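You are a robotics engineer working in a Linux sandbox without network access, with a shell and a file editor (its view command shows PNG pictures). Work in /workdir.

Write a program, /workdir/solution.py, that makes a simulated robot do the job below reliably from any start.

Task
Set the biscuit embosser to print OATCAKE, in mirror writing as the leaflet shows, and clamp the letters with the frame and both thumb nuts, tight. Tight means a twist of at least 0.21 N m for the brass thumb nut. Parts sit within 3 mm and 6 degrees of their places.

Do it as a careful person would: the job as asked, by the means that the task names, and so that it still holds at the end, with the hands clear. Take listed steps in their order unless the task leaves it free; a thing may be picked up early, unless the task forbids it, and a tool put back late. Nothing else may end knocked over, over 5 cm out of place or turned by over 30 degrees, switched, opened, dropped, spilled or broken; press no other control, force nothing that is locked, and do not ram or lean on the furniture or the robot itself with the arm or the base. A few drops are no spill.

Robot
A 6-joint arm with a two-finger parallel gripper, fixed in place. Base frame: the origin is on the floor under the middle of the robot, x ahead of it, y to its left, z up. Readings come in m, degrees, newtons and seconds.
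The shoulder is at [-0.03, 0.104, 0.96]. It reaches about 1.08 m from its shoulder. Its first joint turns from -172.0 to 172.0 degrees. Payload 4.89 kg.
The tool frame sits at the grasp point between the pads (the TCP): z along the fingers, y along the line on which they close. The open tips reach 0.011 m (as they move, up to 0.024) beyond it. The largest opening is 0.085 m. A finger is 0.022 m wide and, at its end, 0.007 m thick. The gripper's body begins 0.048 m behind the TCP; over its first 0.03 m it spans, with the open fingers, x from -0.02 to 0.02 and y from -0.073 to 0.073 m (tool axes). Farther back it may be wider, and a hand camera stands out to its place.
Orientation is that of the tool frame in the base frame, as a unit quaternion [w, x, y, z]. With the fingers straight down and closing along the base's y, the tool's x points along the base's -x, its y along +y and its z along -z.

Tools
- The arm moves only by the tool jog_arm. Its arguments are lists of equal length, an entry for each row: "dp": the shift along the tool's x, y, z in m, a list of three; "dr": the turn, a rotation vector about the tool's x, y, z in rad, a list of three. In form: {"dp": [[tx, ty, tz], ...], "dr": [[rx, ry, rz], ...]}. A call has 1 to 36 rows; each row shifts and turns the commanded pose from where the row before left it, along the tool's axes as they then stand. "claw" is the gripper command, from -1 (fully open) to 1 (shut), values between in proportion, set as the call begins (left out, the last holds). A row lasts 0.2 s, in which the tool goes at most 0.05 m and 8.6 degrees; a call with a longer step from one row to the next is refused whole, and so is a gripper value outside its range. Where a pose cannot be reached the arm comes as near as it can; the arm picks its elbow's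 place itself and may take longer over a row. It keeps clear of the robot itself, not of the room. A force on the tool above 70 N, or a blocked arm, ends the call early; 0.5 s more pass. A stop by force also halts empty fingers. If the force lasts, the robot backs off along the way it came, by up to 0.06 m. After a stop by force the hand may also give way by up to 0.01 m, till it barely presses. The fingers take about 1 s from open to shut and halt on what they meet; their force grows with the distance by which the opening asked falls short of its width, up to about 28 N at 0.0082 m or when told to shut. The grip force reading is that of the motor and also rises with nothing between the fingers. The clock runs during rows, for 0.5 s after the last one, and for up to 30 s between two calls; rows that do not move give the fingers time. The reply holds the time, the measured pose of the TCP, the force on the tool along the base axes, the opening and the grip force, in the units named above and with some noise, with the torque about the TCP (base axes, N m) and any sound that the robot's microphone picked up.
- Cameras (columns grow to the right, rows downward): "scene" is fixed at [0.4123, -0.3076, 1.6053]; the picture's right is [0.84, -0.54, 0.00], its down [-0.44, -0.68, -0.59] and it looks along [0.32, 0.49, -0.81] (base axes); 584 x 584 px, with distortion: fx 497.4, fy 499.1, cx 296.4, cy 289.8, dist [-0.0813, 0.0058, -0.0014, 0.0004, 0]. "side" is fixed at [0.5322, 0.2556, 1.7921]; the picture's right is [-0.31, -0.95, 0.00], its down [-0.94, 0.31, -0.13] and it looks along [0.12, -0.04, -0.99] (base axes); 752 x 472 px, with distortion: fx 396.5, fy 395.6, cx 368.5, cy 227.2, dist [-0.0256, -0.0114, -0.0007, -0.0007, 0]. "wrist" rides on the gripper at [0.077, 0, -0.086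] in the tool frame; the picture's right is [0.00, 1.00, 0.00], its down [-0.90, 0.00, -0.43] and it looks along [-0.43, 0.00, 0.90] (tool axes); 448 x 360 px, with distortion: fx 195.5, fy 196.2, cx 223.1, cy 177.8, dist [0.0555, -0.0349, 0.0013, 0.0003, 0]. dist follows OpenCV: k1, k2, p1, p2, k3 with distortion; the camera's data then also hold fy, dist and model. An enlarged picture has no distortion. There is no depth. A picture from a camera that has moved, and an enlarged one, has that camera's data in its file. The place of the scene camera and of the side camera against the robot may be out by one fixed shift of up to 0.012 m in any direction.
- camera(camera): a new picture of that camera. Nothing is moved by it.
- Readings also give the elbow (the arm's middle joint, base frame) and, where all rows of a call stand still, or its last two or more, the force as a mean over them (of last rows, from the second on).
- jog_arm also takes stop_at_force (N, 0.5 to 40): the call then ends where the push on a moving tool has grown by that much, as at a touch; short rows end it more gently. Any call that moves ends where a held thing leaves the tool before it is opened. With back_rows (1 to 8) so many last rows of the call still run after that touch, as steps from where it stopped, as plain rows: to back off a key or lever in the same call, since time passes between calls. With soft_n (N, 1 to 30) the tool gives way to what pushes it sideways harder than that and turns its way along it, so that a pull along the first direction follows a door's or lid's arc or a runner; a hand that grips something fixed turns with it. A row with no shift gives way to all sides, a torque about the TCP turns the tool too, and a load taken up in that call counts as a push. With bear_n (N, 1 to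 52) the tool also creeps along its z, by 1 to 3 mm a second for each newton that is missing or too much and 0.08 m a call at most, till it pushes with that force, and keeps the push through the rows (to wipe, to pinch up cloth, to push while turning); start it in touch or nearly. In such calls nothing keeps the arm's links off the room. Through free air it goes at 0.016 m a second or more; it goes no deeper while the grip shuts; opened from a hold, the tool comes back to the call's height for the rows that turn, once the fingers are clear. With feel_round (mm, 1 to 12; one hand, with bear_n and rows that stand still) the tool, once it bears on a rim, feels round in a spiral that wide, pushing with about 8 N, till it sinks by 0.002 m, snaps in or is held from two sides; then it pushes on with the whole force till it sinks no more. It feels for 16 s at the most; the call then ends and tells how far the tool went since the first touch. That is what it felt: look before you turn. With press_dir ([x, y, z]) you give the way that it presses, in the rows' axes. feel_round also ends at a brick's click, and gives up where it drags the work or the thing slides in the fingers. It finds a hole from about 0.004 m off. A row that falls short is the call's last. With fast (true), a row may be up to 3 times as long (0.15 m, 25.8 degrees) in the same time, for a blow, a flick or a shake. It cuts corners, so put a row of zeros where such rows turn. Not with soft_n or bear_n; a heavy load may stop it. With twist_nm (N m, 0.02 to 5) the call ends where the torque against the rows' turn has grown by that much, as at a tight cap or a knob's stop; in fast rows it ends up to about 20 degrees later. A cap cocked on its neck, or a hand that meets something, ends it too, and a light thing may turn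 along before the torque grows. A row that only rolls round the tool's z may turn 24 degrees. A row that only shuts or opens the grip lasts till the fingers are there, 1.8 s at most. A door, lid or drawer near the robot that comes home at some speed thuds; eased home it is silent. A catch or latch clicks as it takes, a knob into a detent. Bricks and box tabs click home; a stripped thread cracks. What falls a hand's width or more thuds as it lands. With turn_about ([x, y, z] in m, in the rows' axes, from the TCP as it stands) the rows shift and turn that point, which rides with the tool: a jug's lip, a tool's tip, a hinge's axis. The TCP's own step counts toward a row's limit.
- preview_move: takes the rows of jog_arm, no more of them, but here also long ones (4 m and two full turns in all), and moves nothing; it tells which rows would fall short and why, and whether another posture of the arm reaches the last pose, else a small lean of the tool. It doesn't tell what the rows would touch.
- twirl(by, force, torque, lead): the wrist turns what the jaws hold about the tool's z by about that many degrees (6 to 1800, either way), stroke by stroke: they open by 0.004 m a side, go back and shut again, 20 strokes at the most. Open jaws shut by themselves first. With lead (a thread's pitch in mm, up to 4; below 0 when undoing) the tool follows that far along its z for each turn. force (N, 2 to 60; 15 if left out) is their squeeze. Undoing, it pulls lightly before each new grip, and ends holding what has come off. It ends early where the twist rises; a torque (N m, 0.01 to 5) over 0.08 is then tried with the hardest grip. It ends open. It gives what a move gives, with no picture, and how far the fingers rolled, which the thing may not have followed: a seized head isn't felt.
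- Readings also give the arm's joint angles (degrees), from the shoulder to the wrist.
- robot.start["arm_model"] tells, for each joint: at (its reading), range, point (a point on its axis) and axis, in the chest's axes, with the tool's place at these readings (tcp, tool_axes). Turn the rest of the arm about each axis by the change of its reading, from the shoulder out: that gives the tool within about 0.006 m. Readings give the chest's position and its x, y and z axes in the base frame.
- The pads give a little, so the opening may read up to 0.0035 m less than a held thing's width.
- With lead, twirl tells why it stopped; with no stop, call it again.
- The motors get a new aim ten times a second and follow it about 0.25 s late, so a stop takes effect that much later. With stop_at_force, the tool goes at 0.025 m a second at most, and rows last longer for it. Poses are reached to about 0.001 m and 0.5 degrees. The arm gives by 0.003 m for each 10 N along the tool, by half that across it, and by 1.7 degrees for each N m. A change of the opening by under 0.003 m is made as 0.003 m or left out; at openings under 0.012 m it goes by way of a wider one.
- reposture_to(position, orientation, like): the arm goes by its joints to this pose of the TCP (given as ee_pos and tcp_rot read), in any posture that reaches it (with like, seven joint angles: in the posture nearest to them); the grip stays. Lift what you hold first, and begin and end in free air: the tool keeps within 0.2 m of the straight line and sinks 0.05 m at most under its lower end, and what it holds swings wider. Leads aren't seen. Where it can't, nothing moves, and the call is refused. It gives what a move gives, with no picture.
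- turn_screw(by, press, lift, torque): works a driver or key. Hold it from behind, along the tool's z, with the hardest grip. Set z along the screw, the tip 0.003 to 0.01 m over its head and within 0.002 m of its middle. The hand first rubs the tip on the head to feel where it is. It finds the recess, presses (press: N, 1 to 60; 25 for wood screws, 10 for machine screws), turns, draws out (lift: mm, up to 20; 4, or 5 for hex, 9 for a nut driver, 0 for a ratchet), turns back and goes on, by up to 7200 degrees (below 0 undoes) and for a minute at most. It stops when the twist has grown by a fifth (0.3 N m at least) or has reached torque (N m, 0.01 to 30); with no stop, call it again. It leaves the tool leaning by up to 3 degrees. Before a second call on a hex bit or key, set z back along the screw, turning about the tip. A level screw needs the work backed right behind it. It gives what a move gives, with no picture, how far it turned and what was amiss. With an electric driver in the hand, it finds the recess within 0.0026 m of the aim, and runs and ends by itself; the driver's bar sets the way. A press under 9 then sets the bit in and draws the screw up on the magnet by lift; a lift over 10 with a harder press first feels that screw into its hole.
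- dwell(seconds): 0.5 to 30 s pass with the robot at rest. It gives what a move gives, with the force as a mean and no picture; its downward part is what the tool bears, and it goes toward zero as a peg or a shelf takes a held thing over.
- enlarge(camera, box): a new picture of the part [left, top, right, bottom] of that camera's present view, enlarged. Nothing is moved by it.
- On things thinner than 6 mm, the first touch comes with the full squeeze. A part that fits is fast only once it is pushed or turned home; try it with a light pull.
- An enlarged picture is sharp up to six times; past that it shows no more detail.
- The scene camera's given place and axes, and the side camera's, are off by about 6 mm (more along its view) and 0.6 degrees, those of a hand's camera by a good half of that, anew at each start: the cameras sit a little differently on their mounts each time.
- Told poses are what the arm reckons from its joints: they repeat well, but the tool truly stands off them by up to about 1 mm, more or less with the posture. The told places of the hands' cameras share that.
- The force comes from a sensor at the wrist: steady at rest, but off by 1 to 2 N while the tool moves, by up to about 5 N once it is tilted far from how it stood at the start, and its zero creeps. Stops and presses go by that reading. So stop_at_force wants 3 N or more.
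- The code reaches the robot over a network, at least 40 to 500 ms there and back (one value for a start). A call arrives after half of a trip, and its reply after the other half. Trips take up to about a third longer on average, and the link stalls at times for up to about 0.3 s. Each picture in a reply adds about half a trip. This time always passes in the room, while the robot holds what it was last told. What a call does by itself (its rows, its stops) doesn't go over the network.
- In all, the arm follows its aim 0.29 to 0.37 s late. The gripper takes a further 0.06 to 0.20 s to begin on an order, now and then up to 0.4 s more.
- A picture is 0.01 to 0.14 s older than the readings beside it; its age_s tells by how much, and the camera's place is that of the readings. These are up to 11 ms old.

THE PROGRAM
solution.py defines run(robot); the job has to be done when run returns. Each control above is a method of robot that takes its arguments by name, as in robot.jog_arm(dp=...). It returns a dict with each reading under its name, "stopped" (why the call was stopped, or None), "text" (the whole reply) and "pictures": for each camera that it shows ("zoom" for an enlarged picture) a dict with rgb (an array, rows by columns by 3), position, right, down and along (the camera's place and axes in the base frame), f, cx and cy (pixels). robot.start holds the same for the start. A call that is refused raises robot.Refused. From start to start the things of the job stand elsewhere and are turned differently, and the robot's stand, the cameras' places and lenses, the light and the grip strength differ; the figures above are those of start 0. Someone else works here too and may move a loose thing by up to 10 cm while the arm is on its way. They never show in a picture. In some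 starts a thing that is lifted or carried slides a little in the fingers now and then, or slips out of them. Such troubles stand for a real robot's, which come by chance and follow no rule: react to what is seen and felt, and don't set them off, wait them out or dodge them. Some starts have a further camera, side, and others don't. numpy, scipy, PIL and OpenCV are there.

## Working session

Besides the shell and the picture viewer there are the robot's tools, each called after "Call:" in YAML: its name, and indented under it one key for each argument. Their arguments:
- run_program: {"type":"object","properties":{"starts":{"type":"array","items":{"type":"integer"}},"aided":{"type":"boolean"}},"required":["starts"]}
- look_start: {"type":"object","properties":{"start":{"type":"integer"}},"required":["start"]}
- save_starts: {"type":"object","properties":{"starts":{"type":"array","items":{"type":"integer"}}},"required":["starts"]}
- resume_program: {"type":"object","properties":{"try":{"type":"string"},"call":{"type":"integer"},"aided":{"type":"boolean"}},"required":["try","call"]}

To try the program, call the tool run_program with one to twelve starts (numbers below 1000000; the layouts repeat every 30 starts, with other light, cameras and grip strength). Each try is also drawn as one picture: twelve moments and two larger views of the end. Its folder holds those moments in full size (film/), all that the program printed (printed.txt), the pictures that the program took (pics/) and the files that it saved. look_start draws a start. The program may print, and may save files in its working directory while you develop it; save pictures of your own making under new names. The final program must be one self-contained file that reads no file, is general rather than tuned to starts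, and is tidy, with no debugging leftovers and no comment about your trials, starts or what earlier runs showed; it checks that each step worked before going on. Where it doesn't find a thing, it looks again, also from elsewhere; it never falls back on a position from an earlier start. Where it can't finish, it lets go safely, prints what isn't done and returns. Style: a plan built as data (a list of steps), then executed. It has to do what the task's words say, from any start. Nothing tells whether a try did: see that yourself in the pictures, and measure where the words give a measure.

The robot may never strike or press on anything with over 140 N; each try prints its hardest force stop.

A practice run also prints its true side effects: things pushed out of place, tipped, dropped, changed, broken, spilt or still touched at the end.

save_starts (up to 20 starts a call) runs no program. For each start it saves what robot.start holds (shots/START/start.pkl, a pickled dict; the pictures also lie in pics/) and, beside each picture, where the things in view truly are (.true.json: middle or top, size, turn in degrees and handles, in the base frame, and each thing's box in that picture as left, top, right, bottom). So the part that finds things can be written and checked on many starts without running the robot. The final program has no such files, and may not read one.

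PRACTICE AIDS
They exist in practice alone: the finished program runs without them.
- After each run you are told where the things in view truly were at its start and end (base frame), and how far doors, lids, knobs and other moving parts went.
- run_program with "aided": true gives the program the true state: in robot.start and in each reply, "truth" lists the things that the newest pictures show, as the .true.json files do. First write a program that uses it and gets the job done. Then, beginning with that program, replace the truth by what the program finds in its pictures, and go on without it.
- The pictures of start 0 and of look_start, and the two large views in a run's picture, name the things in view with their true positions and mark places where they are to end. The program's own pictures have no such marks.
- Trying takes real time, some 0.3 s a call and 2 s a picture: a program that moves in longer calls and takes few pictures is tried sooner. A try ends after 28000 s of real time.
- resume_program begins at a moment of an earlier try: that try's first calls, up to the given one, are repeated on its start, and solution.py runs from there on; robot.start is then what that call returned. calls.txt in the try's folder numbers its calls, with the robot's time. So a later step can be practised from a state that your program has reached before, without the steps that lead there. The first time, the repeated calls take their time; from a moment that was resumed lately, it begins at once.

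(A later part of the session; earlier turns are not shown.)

View /workdir/dev/a.png

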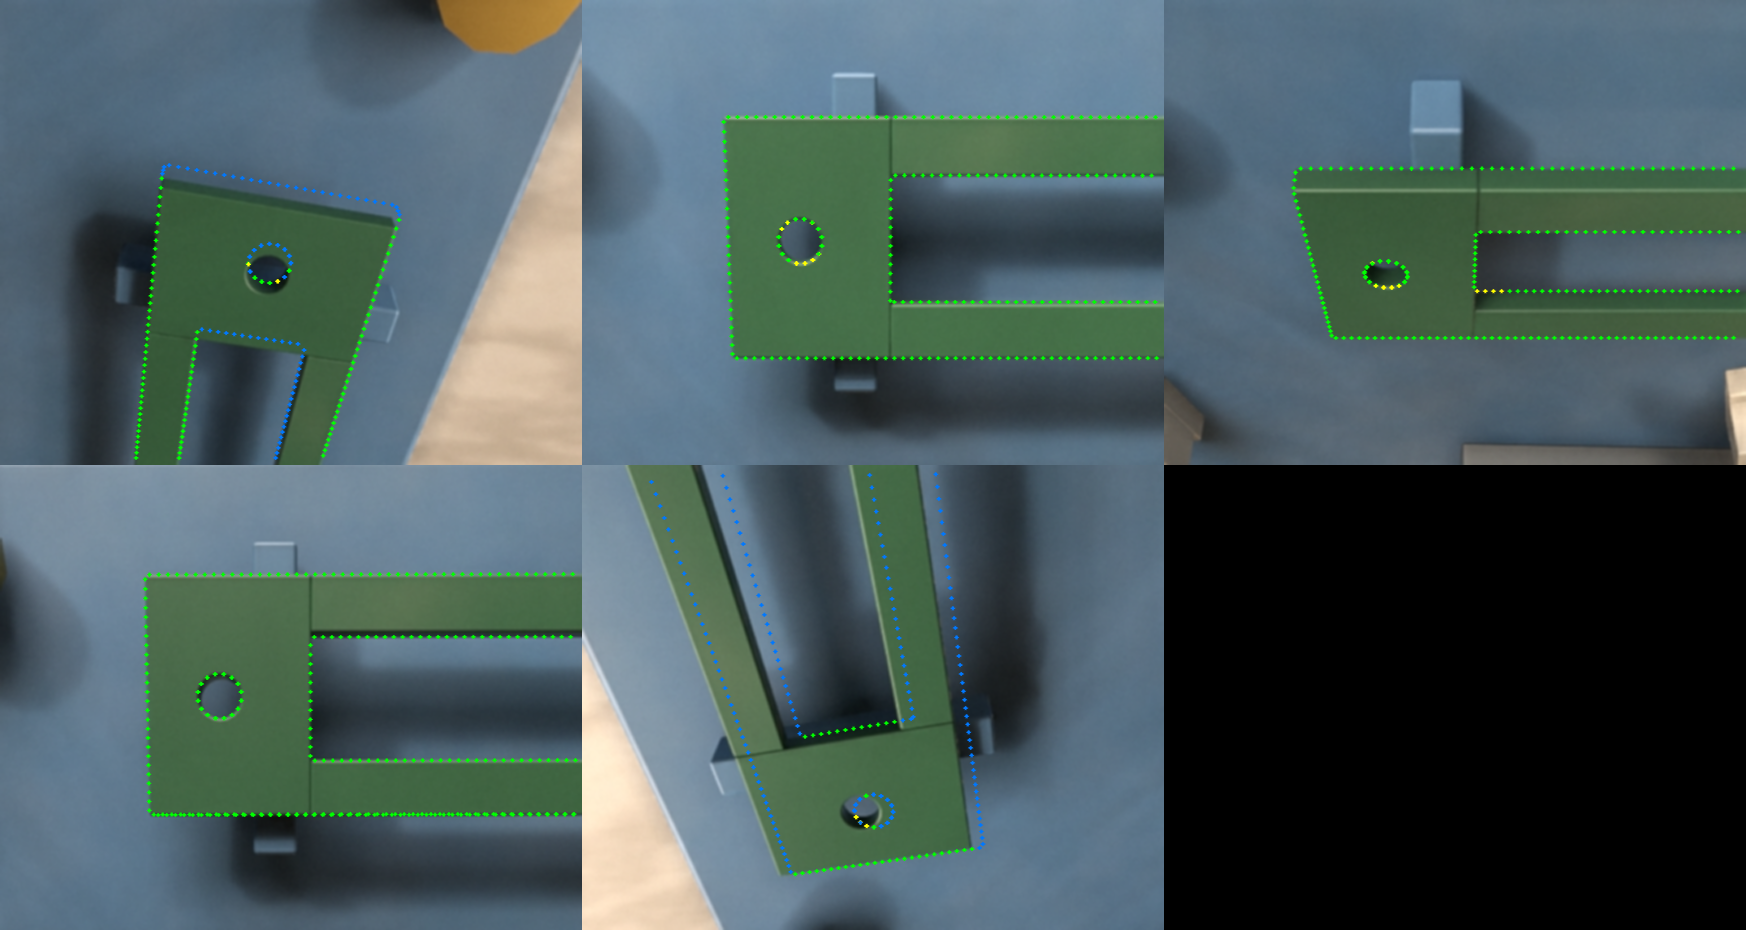

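```bash
cd /workdir && wc -l src/* && cat src/p0_head.py src/p1_shapes.py src/p2_vision.py
```

```text
   99 src/p0_head.py
  194 src/p1_shapes.py
  247 src/p2_vision.py
  147 src/p3_arm.py
  158 src/p4_find.py
  163 src/p5_bench.py
  288 src/p6_eyes.py
  262 src/p7_hands.py
  343 src/p8_job.py
   47 src/p9_plan.py
 1948 total
"""Sets the biscuit embosser to print OATCAKE and clamps the letters.

The wrist camera is calibrated on the spot, and every part is measured by
fitting its known shape to enlarged pictures.  The job is the list of steps
that make_plan() builds; each step is checked before the next one begins.
Lengths are in metres and angles in radians unless a name says otherwise.
"""
from collections import Counter
from dataclasses import dataclass
from functools import lru_cache
from itertools import combinations, islice, product

import cv2
import numpy as np
from scipy.spatial.transform import Rotation

MM = 1e-3
DEG = np.pi / 180
X, Y, Z = np.eye(3)


class Trouble(Exception):
    """An action did not work out; the step may be tried again."""


# ---------------------------------------------------------------- poses

def turn(vector):
    """The 4x4 pose that only turns, by a rotation vector."""
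    pose = np.eye(4)
    pose[:3, :3] = cv2.Rodrigues(np.asarray(vector, float))[0]
    return pose


def shift(vector):
    """The 4x4 pose that only shifts."""
    pose = np.eye(4)
    pose[:3, 3] = vector
    return pose


def with_x(pose, other):
    """The pose, spun about its z till its x axis is as near to the other's as can be."""
    return pose @ turn(Z * yaw_of(inverse(pose) @ other))


def level_pose(origin, yaw):
    return shift(origin) @ turn(Z * yaw)


def upside_down(height_mm):
    """The pose that turns a thing of this height over, on the spot."""
    return shift(Z * height_mm * MM) @ turn(X * np.pi)


def inverse(pose):
    result = np.eye(4)
    result[:3, :3] = pose[:3, :3].T
    result[:3, 3] = -pose[:3, :3].T @ pose[:3, 3]
    return result


def apply(pose, points):
    return np.asarray(points) @ pose[:3, :3].T + pose[:3, 3]


def unit(vectors):
    vectors = np.asarray(vectors, float)
    return vectors / np.maximum(np.linalg.norm(vectors, axis=-1, keepdims=True), 1e-12)


def rotation_vector(pose):
    return Rotation.from_matrix(pose[:3, :3]).as_rotvec()


def gap(a, b):
    """Distance and angle between two poses."""
    step = inverse(a) @ b
    return np.linalg.norm(step[:3, 3]), np.linalg.norm(rotation_vector(step))


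def between(a, b, share):
    """The pose that lies this share of the straight way from a to b."""
    step = inverse(a) @ b
    return a @ shift(share * step[:3, 3]) @ turn(share * rotation_vector(step))


def yaw_of(pose):
    return np.arctan2(pose[1, 0], pose[0, 0])


def tilt_of(pose):
    return np.arccos(np.clip(pose[2, 2], -1, 1))


def heading(angle):
    return np.array([np.cos(angle), np.sin(angle), 0.0])


# ---------------------------------------------------------------- shapes

WHITE, RED, STEEL, GREEN, BRASS, BLUE, HOLE, BLACK = range(8)


class Shape:
    """A rigid body of convex prisms: (outline, bottom, top, colour), in mm."""

    def __init__(self, prisms, spacing=1.5, bevel=0.0):
        self.prisms, self.bevel = prisms, bevel * MM
        normals, offsets, self.first_face, corners, edges = [], [], [], [], []
        for outline, low, high, colour in prisms:
            outline, low, high, count = np.asarray(outline, float) * MM, low * MM, high * MM, len(outline)
            under = np.column_stack([outline, np.full(count, low)])
            over = np.column_stack([outline, np.full(count, high)])
            sides = unit(np.cross(np.roll(under, -1, 0) - under, Z))
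            self.first_face.append(len(offsets))
            normals += [*sides, Z, -Z]
            offsets += [*np.sum(sides * under, 1), high, -low]
            corners += [*under, *over]
            for i in range(count):
                j = (i + 1) % count
                edges += [(over[i], over[j], sides[i], Z, colour),
                          (under[i], under[j], sides[i], -Z, colour),
                          (under[j], over[j], sides[i], sides[j], colour)]
        self.normals, self.offsets, self.corners = np.array(normals), np.array(offsets), np.array(corners)
        self.colours = np.array([prism[3] for prism in prisms])
        self.corner_colours = np.repeat(self.colours, [2 * len(prism[0]) for prism in prisms])
        self.middle = (self.corners.min(0) + self.corners.max(0)) / 2
        self.radius = np.linalg.norm(self.corners - self.middle, axis=1).max()
        self._sample_edges(edges, spacing * MM)

    def _sample_edges(self, edges, spacing):
        rows = []
        for number, (start, end, left, right, colour) in enumerate(edges):
            length = np.linalg.norm(end - start)
            if length < 0.3 * MM:
                continue
            count = max(1, round(length / spacing))
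            for share in (np.arange(count) + 0.5) / count:
                rows.append([*(start + share * (end - start)), *((end - start) / length),
                             *left, *right, colour, number])
        rows = np.array(rows)
        self.edge_points, self.edge_ways = rows[:, 0:3], rows[:, 3:6]
        self.edge_faces = rows[:, 6:9], rows[:, 9:12]
        self.edge_colours, self.edge_numbers = rows[:, 12].astype(int), rows[:, 13].astype(int)

    def distance(self, points):
        """A lower bound on each point's distance from the body; below 0 inside."""
        beyond = points @ self.normals.T - self.offsets
        return np.maximum.reduceat(beyond, self.first_face, axis=1).min(1)

    def cast(self, origin, rays):
        """Range (inf for a miss), colour and face normal where each ray first hits."""
        slope = rays @ self.normals.T
        slope[np.abs(slope) < 1e-9] = 1e-9
        crossing = (self.offsets - self.normals @ origin) / slope
        entering = np.where(slope < 0, crossing, -np.inf)
        enters = np.maximum.reduceat(entering, self.first_face, axis=1)
        leaves = np.minimum.reduceat(np.where(slope > 0, crossing, np.inf), self.first_face, axis=1)
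        enters[(enters > leaves) | (enters < 0)] = np.inf
        ranges = enters.min(1)
        return ranges, self.colours[enters.argmin(1)], self.normals[(entering == ranges[:, None]).argmax(1)]


def box(xs, ys, zs, colour):
    (x0, x1), (y0, y1) = sorted(xs), sorted(ys)
    return [(x0, y0), (x1, y0), (x1, y1), (x0, y1)], min(zs), max(zs), colour


def disc(x, radius, zs, colour, sides=16):
    angles = np.arange(sides) * 2 * np.pi / sides
    return np.column_stack([x + radius * np.cos(angles), radius * np.sin(angles)]), *zs, colour


def stroke(start, end):
    """One raised bar of a letter."""
    way = unit(np.subtract(end, start))
    side = 1.4 * np.array([-way[1], way[0]])
    start, end = start - 0.75 * way, end + 0.75 * way
    return [start - side, end - side, end + side, start + side], 28, 31, RED


# The mirrored letters as lines on a block's face, in mm, with y towards the letter's top.
GLYPHS = {
    "O": [[(-3.1, 9.1), (3.1, 9.1), (6.9, 4.5), (6.9, -4.5), (3.1, -9.1), (-3.1, -9.1), (-6.9, -4.5),
           (-6.9, 4.5), (-3.1, 9.1)]],
    "A": [[(-6.9, -9.1), (0, 9.1), (6.9, -9.1)], [(-4.4, -3.2), (4.4, -3.2)]],
    "T": [[(-7, 9.1), (7, 9.1)], [(0, 9.1), (0, -9.1)]],
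    "C": [[(-6.9, 5.2), (-3.3, 9.1), (3.3, 9.1), (6.9, 4.5), (6.9, -4.5), (3.3, -9.1), (-3.3, -9.1),
           (-6.9, -5.2)]],
    "K": [[(6.2, 9.1), (6.2, -9.1)], [(6.2, -1.5), (-6.3, 9.1)], [(1.7, 2.8), (-6.9, -9.1)]],
    "E": [[(-6.3, 9.1), (6.2, 9.1), (6.2, -9.1), (-6.3, -9.1)], [(6.2, 0), (-3.6, 0)]],
    "L": [[(5.5, 9.1), (5.5, -9.1), (-6.3, -9.1)]],
    "R": [[(6.2, -9.1), (6.2, 9.1), (-3.5, 9.1), (-6.2, 6.2), (-6.2, 2.3), (-3.6, 0), (6.2, 0)],
          [(-0.4, 0), (-6.6, -9.1)]],
}
POCKET_PITCH, POCKET_FLOOR, POCKET_RIM = 26.0, 12.0, 20.0
STUD_X, STUD_TOP = 112.0, 48.0
FOOT_HEIGHT, BLOCK_HEIGHT, FRAME_THICKNESS, NUT_HEIGHT = 10.0, 31.0, 6.0, 16.0
BOARD = 390.0, 170.0, 10.0    # half length, half width, thickness
REST_Y, REST_HEIGHT = -110.0, 14.0    # the frame's rests on the board
WORD = "OATCAKE"
PARTS = [*WORD, "frame", "nut", "nut"]


def block_prisms(lines):
    body = [box((-11, 11), (-18, 18), (0, FOOT_HEIGHT), WHITE), box((-11, 11), (-13, 13), (FOOT_HEIGHT, 28), WHITE)]
    return body + [stroke(*pair) for line in lines for pair in zip(line, line[1:])]


def bed_prisms():
    walls = POCKET_FLOOR, POCKET_RIM
    prisms = [box((-130, 130), (-30, 30), (0, POCKET_FLOOR), STEEL)]
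    for sign in (-1, 1):
        prisms += [box((-130, 130), (sign * 18.8, sign * 30), walls, STEEL),
                   box((sign * 89.6, sign * 130), (-18.8, 18.8), walls, STEEL),
                   disc(sign * STUD_X, 4, (POCKET_RIM, STUD_TOP), STEEL)]
    for x in (np.arange(6) - 2.5) * POCKET_PITCH:
        prisms.append(box((x - 1.4, x + 1.4), (-18.8, 18.8), walls, STEEL))
    return prisms


def frame_prisms():
    prisms = []
    for sign in (-1, 1):
        prisms += [box((-92, 92), (sign * 14, sign * 26), (0, FRAME_THICKNESS), GREEN),
                   box((sign * 92, sign * 128), (-26, 26), (0, FRAME_THICKNESS), GREEN),
                   disc(sign * STUD_X, 5, (FRAME_THICKNESS, FRAME_THICKNESS + 0.02), HOLE)]
    return prisms


SHAPES = {letter: Shape(block_prisms(lines), 1.0, 0.5) for letter, lines in GLYPHS.items()}
SHAPES.update(
    blank=Shape(block_prisms([]), 1.0, 0.5),
    bed=Shape(bed_prisms(), 2.0, 0.5),
    frame=Shape(frame_prisms(), 2.0, 0.3),
    nut=Shape([disc(0, 15.08, (5, NUT_HEIGHT), BRASS, 12), disc(0, 8, (0, 5), BRASS),
               disc(0, 4.3, (NUT_HEIGHT, NUT_HEIGHT + 0.02), HOLE), disc(0, 4.3, (-0.02, 0), HOLE)], 1.0),
    stud=Shape([disc(0, 4, (-18, 0), STEEL)], 1.0, 0.8),
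    lump=Shape([disc(0, 24, (0, 34), WHITE, 8)], 5.0),
    rests=Shape([box((x - 6, x + 6), (REST_Y - 36, REST_Y + 36), (0, REST_HEIGHT), BLUE) for x in (-100, 100)], 4.0),
    board=Shape([box((-BOARD[0], BOARD[0]), (-BOARD[1], BOARD[1]), (-BOARD[2], 0), BLUE)], 8.0, 2.0),
    table=Shape([box((-900, 900), (-600, 600), (-100, -BOARD[2]), WHITE),
                 box((-900, -560), (-600, 600), (-100, 90), WHITE),
                 box((560, 900), (-600, 600), (-100, 90), WHITE)], 200.0),
    leaflet=Shape([box((-250, 250), (0, 120), (-20, 345), WHITE)], 20.0))


@dataclass(eq=False)
class Thing:
    """A body and its pose in the base frame.  Every part's origin is under its middle."""
    kind: str
    pose: np.ndarray
    seat: np.ndarray = None    # its pose on the bed, once it is fitted
    twist: float = 0.0         # how tight a nut has been turned, in N m

    @property
    def shape(self):
        return SHAPES[self.kind]

    @property
    def body(self):
        return self.shape, self.pose

    @property
    def middle(self):
        return apply(self.pose, self.shape.middle)

    @property
    def corners(self):
        return apply(self.pose, self.shape.corners)


def tip_reach(opening):
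    """How far the finger tips stand beyond the TCP; the fingers swing on links."""
    return np.sqrt(0.0571 ** 2 - (opening / 2 - 0.0049) ** 2) - 0.0325


@lru_cache(maxsize=None)
def hand_shape(opening_mm):
    """The gripper and its camera in the tool frame."""
    half, tip = opening_mm / 2, tip_reach(opening_mm * MM) / MM
    prisms = [box((-20, 20), (-42, 42), (-100, -48), BLACK), disc(0, 42, (-190, -95), BLACK, 8),
              box((64, 90), (-14, 14), (-105, -80), BLACK), box((38, 101), (-14, 14), (-130, -92), BLACK),
              box((-56, -20), (-22, 22), (-130, -84), BLACK)]
    for sign in (-1, 1):
        prisms += [box((-11, 11), (sign * half, sign * (half + 7)), (tip - 38, tip), BLACK),
                   box((-8, 8), (sign * (half + 7), sign * (half + 14)), (tip - 38, tip - 4), BLACK),
                   box((-18, 18), (sign * half, sign * (half + 35)), (tip - 62, tip - 38), BLACK),
                   box((-20, 20), (sign * 20, sign * 73), (-105, tip - 62), BLACK)]
    return Shape(prisms, 5.0)


# ---------------------------------------------------------------- pictures

class Lens:
    """What is known about a camera beyond what its pictures tell."""

    def __init__(self):
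        self.mount = np.eye(4)
        self.gains = np.ones(3, np.float32)

    def balance(self, view):
        """Takes the pale table top, which fills much of a wide view, as grey."""
        pixels = view.rgb.reshape(-1, 3)
        brightness = pixels.sum(1)
        low, high = np.percentile(brightness, (60, 85))
        self.gains = np.float32(190 / np.median(pixels[(brightness >= low) & (brightness <= high)], axis=0))


def camera_pose(picture):
    pose = shift(picture["position"])
    axes = np.column_stack([picture[axis] for axis in ("right", "down", "along")])
    pose[:3, :3] = Rotation.from_matrix(axes).as_matrix()
    return pose


class View:
    """An enlarged picture, its camera's reckoned pose, and the hand (shape, pose) that was in its way."""

    def __init__(self, picture, told, lens, hand):
        self.told, self.lens, self.hand = told, lens, [hand]
        self.f, self.centre = picture["f"], np.array([picture["cx"], picture["cy"]])
        self.rgb = cv2.GaussianBlur(np.asarray(picture["rgb"], np.float32), (0, 0), 0.8)
        self.size = np.array(self.rgb.shape[1::-1])

    @property
    def pose(self):
        return self.told @ self.lens.mount

    @property
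    def origin(self):
        return self.pose[:3, 3]

    def project(self, points):
        local = apply(inverse(self.pose), points)
        return self.centre + self.f * local[..., :2] / np.maximum(local[..., 2:], 1e-6)

    def rays(self, pixels):
        flat = (np.asarray(pixels, float) - self.centre) / self.f
        return unit(np.concatenate([flat, np.ones_like(flat[..., :1])], -1) @ self.pose[:3, :3].T)

    def on_level(self, pixels, z):
        rays = self.rays(pixels)
        return self.origin + rays * (z - self.origin[2]) / rays[..., 2:]

    def pixel_size(self, points):
        return apply(inverse(self.pose), points)[..., 2] / self.f

    def inside(self, pixels, margin=0):
        return np.all((pixels >= margin) & (pixels <= self.size - 1 - margin), axis=-1)

    def shows(self, points, margin=0):
        """Which of the points lie in the picture and not behind the hand."""
        points = np.atleast_2d(points)
        ranges = cast(self.hand, self.origin, unit(points - self.origin))[0]
        return self.inside(self.project(points), margin) & (ranges > np.linalg.norm(points - self.origin, axis=1))

    def mask(self, colour):
        r, g, b = np.moveaxis(self.rgb * self.lens.gains + 4, -1, 0)
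        warm, yellow = r / g, g / b
        return {RED: (warm > 1.42) & (yellow < 1.35) & (r > g + 15),
                BRASS: (yellow > 1.42) & (warm > 1.0) & (warm < 1.8) & (g > b + 10),
                GREEN: (warm < 0.88) & (yellow > 1.0),
                BLUE: (warm < 0.9) & (yellow < 0.9)}[colour]

    def covered(self, clouds, margin):
        """The pixels within the hulls of the point clouds, or within a margin (m) round them."""
        mask = np.zeros(self.rgb.shape[:2], np.uint8)
        for points in clouds:
            if len(points) and self.pixel_size(points).min() > 0.02 / self.f:
                hull = cv2.convexHull(np.int32(np.round(self.project(points))))
                cv2.fillConvexPoly(mask, hull, 1)
                cv2.polylines(mask, [hull], True, 1, 1 + int(2 * margin / self.pixel_size(points).mean()))
        return mask > 0


def sample(image, pixels):
    """The image at fractional pixels, given as a grid (rows, columns, 2)."""
    return cv2.remap(np.asarray(image, np.float32), np.asarray(pixels, np.float32), None, cv2.INTER_LINEAR)


def cast(bodies, origin, rays):
    """Range, colour and normal of each ray's first hit among bodies (shape, pose)."""
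    ranges, colours, normals = np.full(len(rays), np.inf), np.full(len(rays), -1), np.zeros((len(rays), 3))
    for shape, pose in bodies:
        towards = apply(pose, shape.middle) - origin
        near = np.nonzero(np.linalg.norm(np.cross(rays, towards), axis=1) < shape.radius)[0]
        if len(near):
            hit, colour, normal = shape.cast(apply(inverse(pose), origin), rays[near] @ pose[:3, :3])
            first = hit < ranges[near]
            near = near[first]
            ranges[near], colours[near], normals[near] = hit[first], colour[first], normal[first] @ pose[:3, :3].T
    return ranges, colours, normals


# ---------------------------------------------------------------- fitting a shape to pictures

# The mix of r, g and b that rises on entering a patch of each colour.
COLOUR_STEP = {RED: (0.9, -0.9, 0.0), GREEN: (-0.5, 1.5, -1.0)}


class Outline:
    """The points on a body's edges that one view ought to show."""

    def __init__(self, view, shape, pose, others):
        self.view = view
        points = apply(pose, shape.edge_points)
        pixel = np.median(view.pixel_size(points))
        rays = unit(points - view.origin)
        across = np.cross(rays, shape.edge_ways @ pose[:3, :3].T)
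        kept = np.nonzero(view.inside(view.project(points), 4) & (np.linalg.norm(across, axis=1) > 0.3))[0]
        hidden = cast([(shape, pose), *others, *view.hand], view.origin, rays[kept])[0]
        kept = kept[hidden > np.linalg.norm(points[kept] - view.origin, axis=1) - 0.15 * MM]
        points, across, own = points[kept], unit(across[kept]), shape.edge_colours[kept]

        step = across * max(0.4 * MM, 1.5 * pixel)
        (range_a, colour_a, normal_a), (range_b, colour_b, normal_b) = (
            cast([(shape, pose)], view.origin, unit(points + sign * step - view.origin)) for sign in (1, -1))
        border = (colour_a != colour_b) & ((colour_a == own) | (colour_b == own))
        jump = np.abs(np.minimum(range_a, 9) - np.minimum(range_b, 9)) > 4 * MM
        fold = (colour_a == own) & (colour_b == own) & (jump | (np.sum(normal_a * normal_b, 1) < 0.7))
        coloured = np.isin(own, list(COLOUR_STEP))
        useful = (border & ((own != WHITE) | ((colour_a != RED) & (colour_b != RED)))) | (fold & ~coloured)
        for sign in (4, -4):
            beside = unit(points + sign * step - view.origin)
            useful &= cast(view.hand, view.origin, beside)[0] > np.linalg.norm(points - view.origin, axis=1)

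        local = across @ pose[:3, :3]
        left, right = (faces[kept] for faces in shape.edge_faces)
        outward = local * np.sign(np.sum(local * (left + right), 1))[:, None]
        grazing = (np.sum(outward * left, 1) > 0) & (np.sum(outward * right, 1) > 0)
        rounding = np.where(grazing[:, None], outward, unit(left + right)) - (left + right)
        rounding[np.sum(left * right, 1) > 0.5] = 0
        self.points = (shape.edge_points[kept] + shape.bevel * rounding)[useful]
        self.across = (local * np.where(colour_b == own, -1, 1)[:, None])[useful]
        self.colours, self.numbers = own[useful], shape.edge_numbers[kept][useful]
        self.weights = np.where(coloured, 1.0, np.where(border, 0.6, 0.25))[useful]

    def search(self, pose, reach, slip=(0, 0)):
        """Looks across each edge, up to reach (m) to either side, for the step that shows it."""
        view, points = self.view, apply(pose, self.points)
        pixels = view.project(points)
        self.normals = unit(view.project(points + 1e-4 * self.across @ pose[:3, :3].T) - pixels)
        pixels = pixels + slip
        span = max(2.5, reach / np.median(view.pixel_size(points)))
        offsets = np.linspace(-span, span, 2 * int(min(span * 1.5, 30)) + 1)
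        lines = pixels[:, None] + offsets[:, None] * self.normals[:, None]
        step = max(0.75, offsets[1] - offsets[0]) * self.normals[:, None]
        rise = (sample(view.rgb, lines + step) - sample(view.rgb, lines - step)) * view.lens.gains
        smooth, count = rise.copy(), np.ones(len(rise))
        for by in (-1, 1):
            same = np.roll(self.numbers, by) == self.numbers
            smooth[same] += np.roll(rise, by, 0)[same]
            count += same
        smooth /= count[:, None, None]
        strength = np.linalg.norm(smooth, axis=2) / 1.7
        for colour, mix in COLOUR_STEP.items():
            strength[self.colours == colour] = np.maximum(smooth[self.colours == colour] @ np.float32(mix), 0)
        strength[~view.inside(lines, 2)] = 0
        peaks = (strength[:, 1:-1] >= strength[:, :-2]) & (strength[:, 1:-1] > strength[:, 2:])
        appeal = peaks * np.sqrt(strength[:, 1:-1]) * np.exp(-(offsets[1:-1] / span) ** 2)
        best, rows = appeal.argmax(1) + 1, np.arange(len(points))
        before, top, after = (strength[rows, best + i] for i in (-1, 0, 1))
        vertex = np.clip(0.5 * (before - after) / np.minimum(before - 2 * top + after, -1e-6), -0.5, 0.5)
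        self.found = pixels + (offsets[best] + vertex * (offsets[1] - offsets[0]))[:, None] * self.normals
        light = np.clip((sample(view.rgb, lines) * view.lens.gains).max((1, 2)) / 110, 0.4, 1)
        self.trust = (appeal.max(1) > 0) * np.clip((top / light - 2.0) / 6.0, 0, 1)

    def residuals(self, pose, slip=(0, 0)):
        """Misfit in pixels, and its slopes for a twist of the body and of the camera."""
        view, points = self.view, apply(pose, self.points)
        local = apply(inverse(view.pose), points)
        misfit = np.sum((view.project(points) + slip - self.found) * self.normals, 1)
        depth = -np.sum(self.normals * local[:, :2], 1) / local[:, 2]
        slope = np.column_stack([self.normals, depth]) * view.f / local[:, 2:]
        in_body = slope @ view.pose[:3, :3].T @ pose[:3, :3]
        return (misfit, np.hstack([in_body, np.cross(self.points, in_body)]),
                -np.hstack([slope, np.cross(local, slope)]))


# How far a fit may stray from its guess: shifts along, then turns about, the body's x, y and z.
FREE = (0.02, 0.02, 0.02, 0.5, 0.5, 0.5)
LEVEL = (0.02, 0.02, 0.02, 1e-6, 1e-6, 0.5)
SLIDING = (0.02, 0.02, 1e-7, 1e-6, 1e-6, 0.5)
MOUNT_PLAY = (3 * MM,) * 3 + (0.5 * DEG,) * 3
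POSE_SCATTER = 0.15 * MM


def twist_of(pose):
    return np.concatenate([pose[:3, 3], rotation_vector(pose)])


def fit(shape, guess, views, others=(), play=FREE, reaches=(3, 1.5, 0.8, 0.5), calibrate=False):
    """Moves a shape onto its edges in the views, searching as far as each of reaches (mm) in turn.

    Returns the pose and the share of its edges that were found there.  With
    calibrate, the mount of the views' camera is fitted as well.
    """
    pose, lens, slips = guess.copy(), views[0].lens, np.zeros((len(views), 2))
    scatter = [POSE_SCATTER / view.pixel_size(apply(guess, shape.middle)) for view in views]
    stiffness = np.concatenate([play, MOUNT_PLAY if calibrate else [1e-9] * 6, np.repeat(scatter, 2)]) ** -2.0
    outlines = []
    for stage, reach in enumerate(reaches):
        if stage == 0 or reaches[stage - 1] > 1:
            outlines = [(i, Outline(view, shape, pose, others)) for i, view in enumerate(views)]
            outlines = [(i, outline) for i, outline in outlines if len(outline.points) >= 8]
        if not outlines:
            return guess, 0.0
        for _ in range(2):
            for i, outline in outlines:
                outline.search(pose, reach * MM, slips[i])
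            for _ in range(3):
                strayed = np.concatenate([twist_of(inverse(guess) @ pose), twist_of(lens.mount) * calibrate,
                                          slips.ravel()])
                normal, pull = np.diag(stiffness), stiffness * strayed
                for i, outline in outlines:
                    misfit, body, camera = outline.residuals(pose, slips[i])
                    slopes = np.zeros((len(misfit), len(stiffness)))
                    slopes[:, :12] = np.hstack([body, camera])
                    slopes[:, 12 + 2 * i:14 + 2 * i] = outline.normals
                    scale = max(0.7, 0.3 * reach * MM / POSE_SCATTER * scatter[i])
                    weights = outline.weights * outline.trust / (1 + (misfit / scale) ** 2) / scale ** 2 / 4
                    normal += slopes.T @ (slopes * weights[:, None])
                    pull += slopes.T @ (weights * misfit)
                size = np.sqrt(np.diag(normal))
                step = -np.linalg.solve(normal / np.outer(size, size), pull / size) / size
                pose = pose @ shift(step[:3]) @ turn(step[3:6])
                if calibrate:
                    lens.mount = lens.mount @ shift(step[6:9]) @ turn(step[9:12])
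                slips += step[12:].reshape(-1, 2)
    found = total = 0.0
    for i, outline in outlines:
        allowed = max(1.0, 0.3 * MM / POSE_SCATTER * scatter[i])
        close = np.abs(outline.residuals(pose, slips[i])[0]) < allowed
        found += np.sum(outline.weights * outline.trust * close)
        total += np.sum(outline.weights)
    return pose, found / total
```

```bash
cd /workdir && cat src/p3_arm.py src/p4_find.py
```

```text
# ---------------------------------------------------------------- the arm

FINGERS_DOWN = np.diag([-1.0, 1.0, -1.0, 1.0])
STILL = np.eye(4)
WIDEST = 0.085
SIGHT = 12 * DEG    # from the tool's axis to the middle of the camera's free view


def tool_pose(reply):
    pose = shift(reply["ee_pos"])
    pose[:3, :3] = Rotation.from_quat(np.roll(reply["tcp_rot"], -1)).as_matrix()
    return pose


class Linkage:
    """The arm's geometry: a turret, two links in an upright plane and an offset wrist."""

    def __init__(self, start):
        model = start["arm_model"]
        points, side = np.array(model["point"]) + start["chest position"], np.array(model["axis"][1])
        self.shoulder = points[0]
        self.links = [np.linalg.norm(np.cross(points[i] - points[j], side)) for i, j in ((3, 1), (4, 3))]
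        self.offset = (points[5] - points[0]) @ side
        self.knuckle = (points[5] - points[6]) @ model["axis"][5]
        self.hand = (points[6] - points[5]) @ model["axis"][6] + np.linalg.norm(
            np.add(model["tcp"], start["chest position"]) - points[6])
        self.roll_limit = (model["range"][6][1] - 6) * DEG

    def solve(self, pose):
        """The turret's angle, the last joint's angle, the reach to spare and the wrist's three centres."""
        last = apply(pose, -self.hand * Z)
        out = last - self.shoulder
        turret = np.arctan2(out[1], out[0]) - np.arcsin(self.offset / max(np.hypot(*out[:2]), self.offset))
        side = heading(turret + np.pi / 2)
        axis = unit(np.cross(side, pose[:3, 2]))
        middle = last + self.knuckle * axis
        first = middle - self.offset * side
        roll = np.arctan2(np.cross(axis, pose[:3, 0]) @ pose[:3, 2], axis @ pose[:3, 0])
        return turret, roll, sum(self.links) - np.linalg.norm(first - self.shoulder), np.array([first, middle, last])

    def reaches(self, pose, spare=0.006, roll_spare=0.0):
        _, roll, left, _ = self.solve(pose)
        return left > spare and abs(roll) < self.roll_limit - roll_spare

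    def outward(self, point):
        return unit((point - self.shoulder) * (1, 1, 0))

    def split(self, pose):
        """A tool orientation as a lean (rotation vector) and a yaw that the last joint can unwind to."""
        lean = np.cross(-Z, pose[:3, 2])
        lean = unit(lean) * np.arctan2(np.linalg.norm(lean), -pose[2, 2])
        yaw = yaw_of(turn(-lean) @ pose @ FINGERS_DOWN)
        turret, roll, _, _ = self.solve(pose)
        return lean, yaw + 2 * np.pi * np.round((turret - roll - yaw) / (2 * np.pi))

    def swing(self, start, end, share):
        """A pose on the way from start to end that keeps within the last joint's range."""
        (lean_a, yaw_a), (lean_b, yaw_b) = self.split(start), self.split(end)
        return (shift(start[:3, 3] + share * (end[:3, 3] - start[:3, 3])) @ turn(lean_a + share * (lean_b - lean_a))
                @ turn(Z * (yaw_a + share * (yaw_b - yaw_a))) @ FINGERS_DOWN)


class Arm:
    """Turns poses into rows of jog_arm and takes the wrist camera's pictures."""

    def __init__(self, robot):
        self.robot, self.linkage, self.lens = robot, Linkage(robot.start), Lens()
        self.read(robot.start)
        self.aim = self.pose
        picture = robot.start["pictures"]["wrist"]
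        self.camera = inverse(self.pose) @ camera_pose(picture)
        self.f, self.centre = picture["f"], np.array([picture["cx"], picture["cy"]])
        self.picture_size = np.array(picture["rgb"].shape[1::-1])

    def read(self, reply):
        self.pose, self.opening, self.grip_force = tool_pose(reply), reply["gripper_width"], reply["gripper_force"]
        self.force, self.torque = np.array(reply["wrist_force"]), np.array(reply["ft_torque"])
        return reply

    def rows(self, steps, **options):
        """Runs rows given as relative poses; returns why they ended early, if they did."""
        for first in range(0, len(steps), 36):
            dp, dr = np.hsplit(np.array([twist_of(step) for step in steps[first:first + 36]]), 2)
            reply = self.read(self.robot.jog_arm(dp=dp.tolist(), dr=dr.tolist(), **options))
            if reply["stopped"] or "bear_n" in options:
                self.aim = self.pose
                return reply["stopped"]
            for row in zip(dp, dr):
                self.aim = self.aim @ shift(row[0]) @ turn(row[1])
        return None

    def move(self, *poses, stride=0.04, rest=False, **options):
        """Goes through the poses in straight lines.  After a rest, in free air, the next move starts afresh."""
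        way = [self.aim]
        for pose in poses:
            start = way[-1]
            distance, angle = gap(start, pose)
            count = int(max(distance / stride, angle / (8 * DEG))) + 1
            way += [between(start, pose, (i + 1) / count) for i in range(count)]
        stopped = self.rows([inverse(a) @ b for a, b in zip(way, way[1:])] + [STILL] * 2 * rest, **options)
        if rest and not stopped:
            self.aim = self.pose
        return stopped

    def settle(self, pose):
        """Goes to a pose in free air and corrects what the arm's play leaves over."""
        for _ in range(3):
            self.move(pose, rest=True)
            distance, angle = gap(self.pose, pose)
            if distance < 0.35 * MM and angle < 0.2 * DEG:
                return

    def roll(self, angle, pace, **options):
        """Gives the fingers time for their order, then rolls about the tool's axis by pace for each row."""
        count = int(abs(angle) / pace) + 1
        return self.rows([STILL] + [turn(Z * angle / count)] * count, **options)

    def set_opening(self, opening):
        self.rows([STILL], claw=claw_for(opening))

    def look(self, points=None):
        """An enlarged picture of the points, or else of all that the wrist camera sees."""
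        low, size = np.zeros(2), self.picture_size
        if points is not None:
            local = apply(inverse(self.pose @ self.camera @ self.lens.mount), points)
            pixels = np.clip(self.centre + self.f * local[:, :2] / np.maximum(local[:, 2:], 0.01), 0, size)
            span = size * np.clip((np.ptp(pixels, axis=0) / size).max(), 1 / 6, 1)
            low, size = np.clip((pixels.min(0) + pixels.max(0) - span) / 2, 0, size - span), span
        edges = [int(round(edge)) for edge in (*low, *(low + size))]
        picture = self.robot.enlarge(camera="wrist", box=edges)["pictures"]["zoom"]
        # The picture's own place may be out by a shift; the TCP's is the one that the fingers go by.
        told = camera_pose(picture)
        told[:3, 3] = self.pose[:3, 3] - told[:3, :3] @ inverse(self.camera)[:3, 3]
        return View(picture, told, self.lens, (hand_shape(round(self.opening / MM)), self.pose))

    def viewpoint(self, point, ray, distance, yaw):
        """The tool pose from which the camera sees the point along the ray, clear of the fingers."""
        tool = turn(Z * yaw) @ FINGERS_DOWN
        sight = tool[:3, :3] @ [-np.sin(SIGHT), 0, np.cos(SIGHT)]
        tool = turn(unit(np.cross(sight, ray)) * np.arccos(np.clip(sight @ ray, -1, 1))) @ tool
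        return shift(point - distance * ray - (tool @ self.camera)[:3, 3]) @ tool


def claw_for(opening):
    return float(np.clip(1 - 2 * opening / WIDEST, -1, 1))


# ---------------------------------------------------------------- finding things

MAP_CELL = 2 * MM


def patches(mask, least, bridge=0):
    """The pixels (column, row) of each patch of the mask, largest first; small gaps are bridged."""
    grown = cv2.dilate(mask.astype(np.uint8), np.ones((2 * bridge + 1,) * 2, np.uint8))
    labels = cv2.connectedComponents(grown)[1] * mask
    sizes = np.bincount(labels.ravel())[1:]
    return [np.argwhere(labels == i + 1)[:, ::-1] for i in np.argsort(-sizes) if sizes[i] >= least]


def oblong(points):
    """Pose, length and width of the least rectangle round level points; its x points to the right."""
    middle, sides, angle = cv2.minAreaRect(np.float32(points[:, :2] / MM))
    yaw = angle * DEG + (np.pi / 2 if sides[1] > sides[0] else 0)
    return level_pose([middle[0] * MM, middle[1] * MM, points[0, 2]], yaw % np.pi - np.pi), max(sides), min(sides)


def find_board(view):
    """The board's known size tells its height."""
    for pixels in patches(view.mask(BLUE), 1500):
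        if not view.inside(pixels, 2).all():
            continue
        _, length, width = oblong(view.on_level(pixels, view.origin[2] - 1))
        if abs(width / length * BOARD[0] / BOARD[1] - 1) < 0.15:
            guess = oblong(view.on_level(pixels, view.origin[2] - 2 * BOARD[0] / length))[0]
            pose, score = fit(SHAPES["board"], guess, [view], play=LEVEL, reaches=(12, 6, 3))
            if score > 0.4:
                return pose
    return None


def top_view(views, masks, board, height):
    """A map of the masks at a height over the board, and each of its cells in the board's frame."""
    steps = np.arange(-260, 260) * MAP_CELL
    cells = np.stack([*np.meshgrid(steps, steps), np.full((len(steps),) * 2, height)], -1)
    pixels = [view.project(apply(board, cells)) for view in views]
    seen = sum(view.inside(where) for view, where in zip(views, pixels))
    return sum(sample(mask, where) for mask, where in zip(masks, pixels)) / np.maximum(seen, 1), cells


def find_frame(views, board, height=REST_HEIGHT):
    """A level guess at the frame's pose, if it lies about this high (mm) over the board."""
    green, cells = top_view(views, [view.mask(GREEN) for view in views], board, (height + FRAME_THICKNESS) * MM)
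    near = (abs(cells[..., 0]) < (BOARD[0] + 60) * MM) & (cells[..., 1] < BOARD[1] * MM)
    for patch in patches((green > 0.4) & near, 500, 3):
        guess, length, width = oblong(apply(board, cells[patch[:, 1], patch[:, 0]]))
        if abs(length - 256) < 30 and width < 80:
            return guess @ shift(-Z * FRAME_THICKNESS * MM)
    return None


def find_bed(views, board):
    """The bed is where a bar of its size covers most of what is neither board nor frame."""
    other, cells = top_view(views, [~(view.mask(BLUE) | view.mask(GREEN)) for view in views], board, 0.018)
    other[(abs(cells[..., :2]) > (np.array(BOARD[:2]) - 5) * MM).any(-1)] = 0
    best, found = 0.5, None
    for angle in np.arange(-90, 90, 1.5) * DEG:
        points = apply(turn(Z * angle), cells)
        cover = sample(other, (points - cells[0, 0])[..., :2] / MAP_CELL)
        merit = 2 * cv2.blur(cover, (130, 30)) - 1.25 * cv2.blur(cover, (140, 42))
        if merit.max() > best:
            best, found = merit.max(), board @ level_pose(points.reshape(-1, 3)[merit.argmax()] * (1, 1, 0), angle)
    return found


# A nut's flats may stand at any angle, and the bed's many parallel edges are easily taken for one another.
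FIRST_TRIES = {"nut": [turn(Z * angle * DEG) for angle in (0, 10, 20)],
               "bed": [shift(np.array(by) * MM) for by in (0 * X, -3 * X, 3 * X, -2 * Y, 2 * Y)]}


def fit_thing(kind, guess, views, others, play, reaches=(3, 1.5, 0.8, 0.5)):
    """As fit(), but the best of a few tries where one could mislead; the first has the benefit of the doubt."""
    results = [fit(SHAPES[kind], guess @ step, views, others, play, reaches)
               for step in FIRST_TRIES.get(kind, [np.eye(4)])]
    return max(results, key=lambda result: result[1] + 0.05 * (result is results[0]))


def orientations(tilts, spins):
    """Rotations whose z axes spread evenly over the tilts, each spun about its z (all in degrees)."""
    poses = [turn(heading(side) * tilt * DEG) for tilt in tilts
             for side in np.linspace(0, 2 * np.pi, max(1, round(22 * np.sin(tilt * DEG))), endpoint=False)]
    return np.array([pose @ turn(Z * spin * DEG) for pose in poses for spin in spins])


def into_outlines(corners, rotations, sightings, ground=None):
    """Shifts each rotation of the corners so that their hull fills the sighted patches (view, pixels).

    Returns the poses and their misfits.  With a ground, the origins lie on that level.
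    """
    normals, offsets = [], []
    for (view, pixels), angle in product(sightings, np.arange(12) * np.pi / 6):
        way = heading(angle)[:2]
        extreme = pixels[(pixels @ way).argmax()] + 0.5 * way
        normals.append(unit(np.cross(*view.rays([extreme + (-way[1], way[0]), extreme]))))
        offsets.append(normals[-1] @ view.origin)
    normals = np.array(normals)
    room = offsets - (normals @ rotations[:, :3, :3] @ corners.T).max(2)
    poses = rotations.copy()
    if ground is None:
        poses[:, :3, 3] = room @ np.linalg.pinv(normals).T
    else:
        poses[:, :2, 3] = (room - ground * normals[:, 2]) @ np.linalg.pinv(normals[:, :2]).T
        poses[:, 2, 3] = ground
    return poses, np.abs(room - poses[:, :3, 3] @ normals.T).mean(1)


def likeness(letter, poses, sightings):
    """For each pose, how well the letter's strokes agree with the red in the views."""
    face = np.array(list(product(np.linspace(-9, 9, 13), np.linspace(-12, 12, 17), [29.5]))) * MM
    ink = (SHAPES[letter].distance(face) < 0.3 * MM).astype(float)
    points = face @ np.swapaxes(poses[:, :3, :3], 1, 2) + poses[:, None, :3, 3]
    total = 0
    for view, _ in sightings:
        red = sample(view.mask(RED), view.project(points))
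        facing = np.sum(unit(view.origin - poses[:, :3, 3]) * poses[:, :3, 2], 1) > 0.15
        total += facing * (red @ (ink - ink.mean())) / (red.std(1) + 0.05) / (ink.std() * len(ink))
    return total / len(sightings)


def guesses_for(colour, sightings, ground):
    """The likeliest (kind, pose) for patches of a colour: level on the ground, or else in any pose."""
    tilts = [0] if ground is not None else range(0, 181, 15)
    if colour == RED:
        rotations = orientations([tilt for tilt in tilts if tilt < 130], range(0, 360, 10))
        sightings, ranked = sorted(sightings, key=lambda sighting: -len(sighting[1]))[:2], []
        for letter in GLYPHS:
            poses = into_outlines(SHAPES[letter].corners[16:], rotations, sightings, ground)[0]
            merit = likeness(letter, poses, sightings)
            ranked += [(merit[i], letter, poses[i]) for i in np.argsort(-merit)[:1 if len(tilts) == 1 else 3]]
        return [entry[1:] for entry in sorted(ranked, key=lambda entry: -entry[0])[:3 if len(tilts) == 1 else 8]]
    kind, spins = ("nut", [0]) if colour == BRASS else ("blank", range(0, 180, 15))
    subsets = [sightings] if len(sightings) < 3 else list(combinations(sightings, len(sightings) - 1))
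    guesses = []
    for band in [tilts] if len(tilts) == 1 else (tilts[:2], tilts[2:-2], tilts[-2:]):
        tries = [into_outlines(SHAPES[kind].corners, orientations(band, spins), subset, ground) for subset in subsets]
        poses, misfits = map(np.concatenate, zip(*tries))
        guesses += [(kind, pose) for pose in poses[np.argsort(misfits)[:4]]]
    if kind == "nut" and ground is not None:
        guesses.append((kind, guesses[0][1] @ upside_down(NUT_HEIGHT)))
    return guesses


def identify(colour, sightings, views, others, ground=None, hints=()):
    """The thing that best explains the sighted patches, and its score."""
    def merit(result):
        kind, pose, score = result
        return score + (likeness(kind, pose[None], sightings)[0] if colour == RED else 0)

    play = FREE if ground is None else SLIDING
    guesses = guesses_for(colour, sightings, ground) + [(hint.kind, hint.pose) for hint in hints]
    kind, pose, score = max(((kind, *fit_thing(kind, guess, views, others, play)) for kind, guess in guesses),
                            key=merit)
    return Thing(kind, pose), score
```

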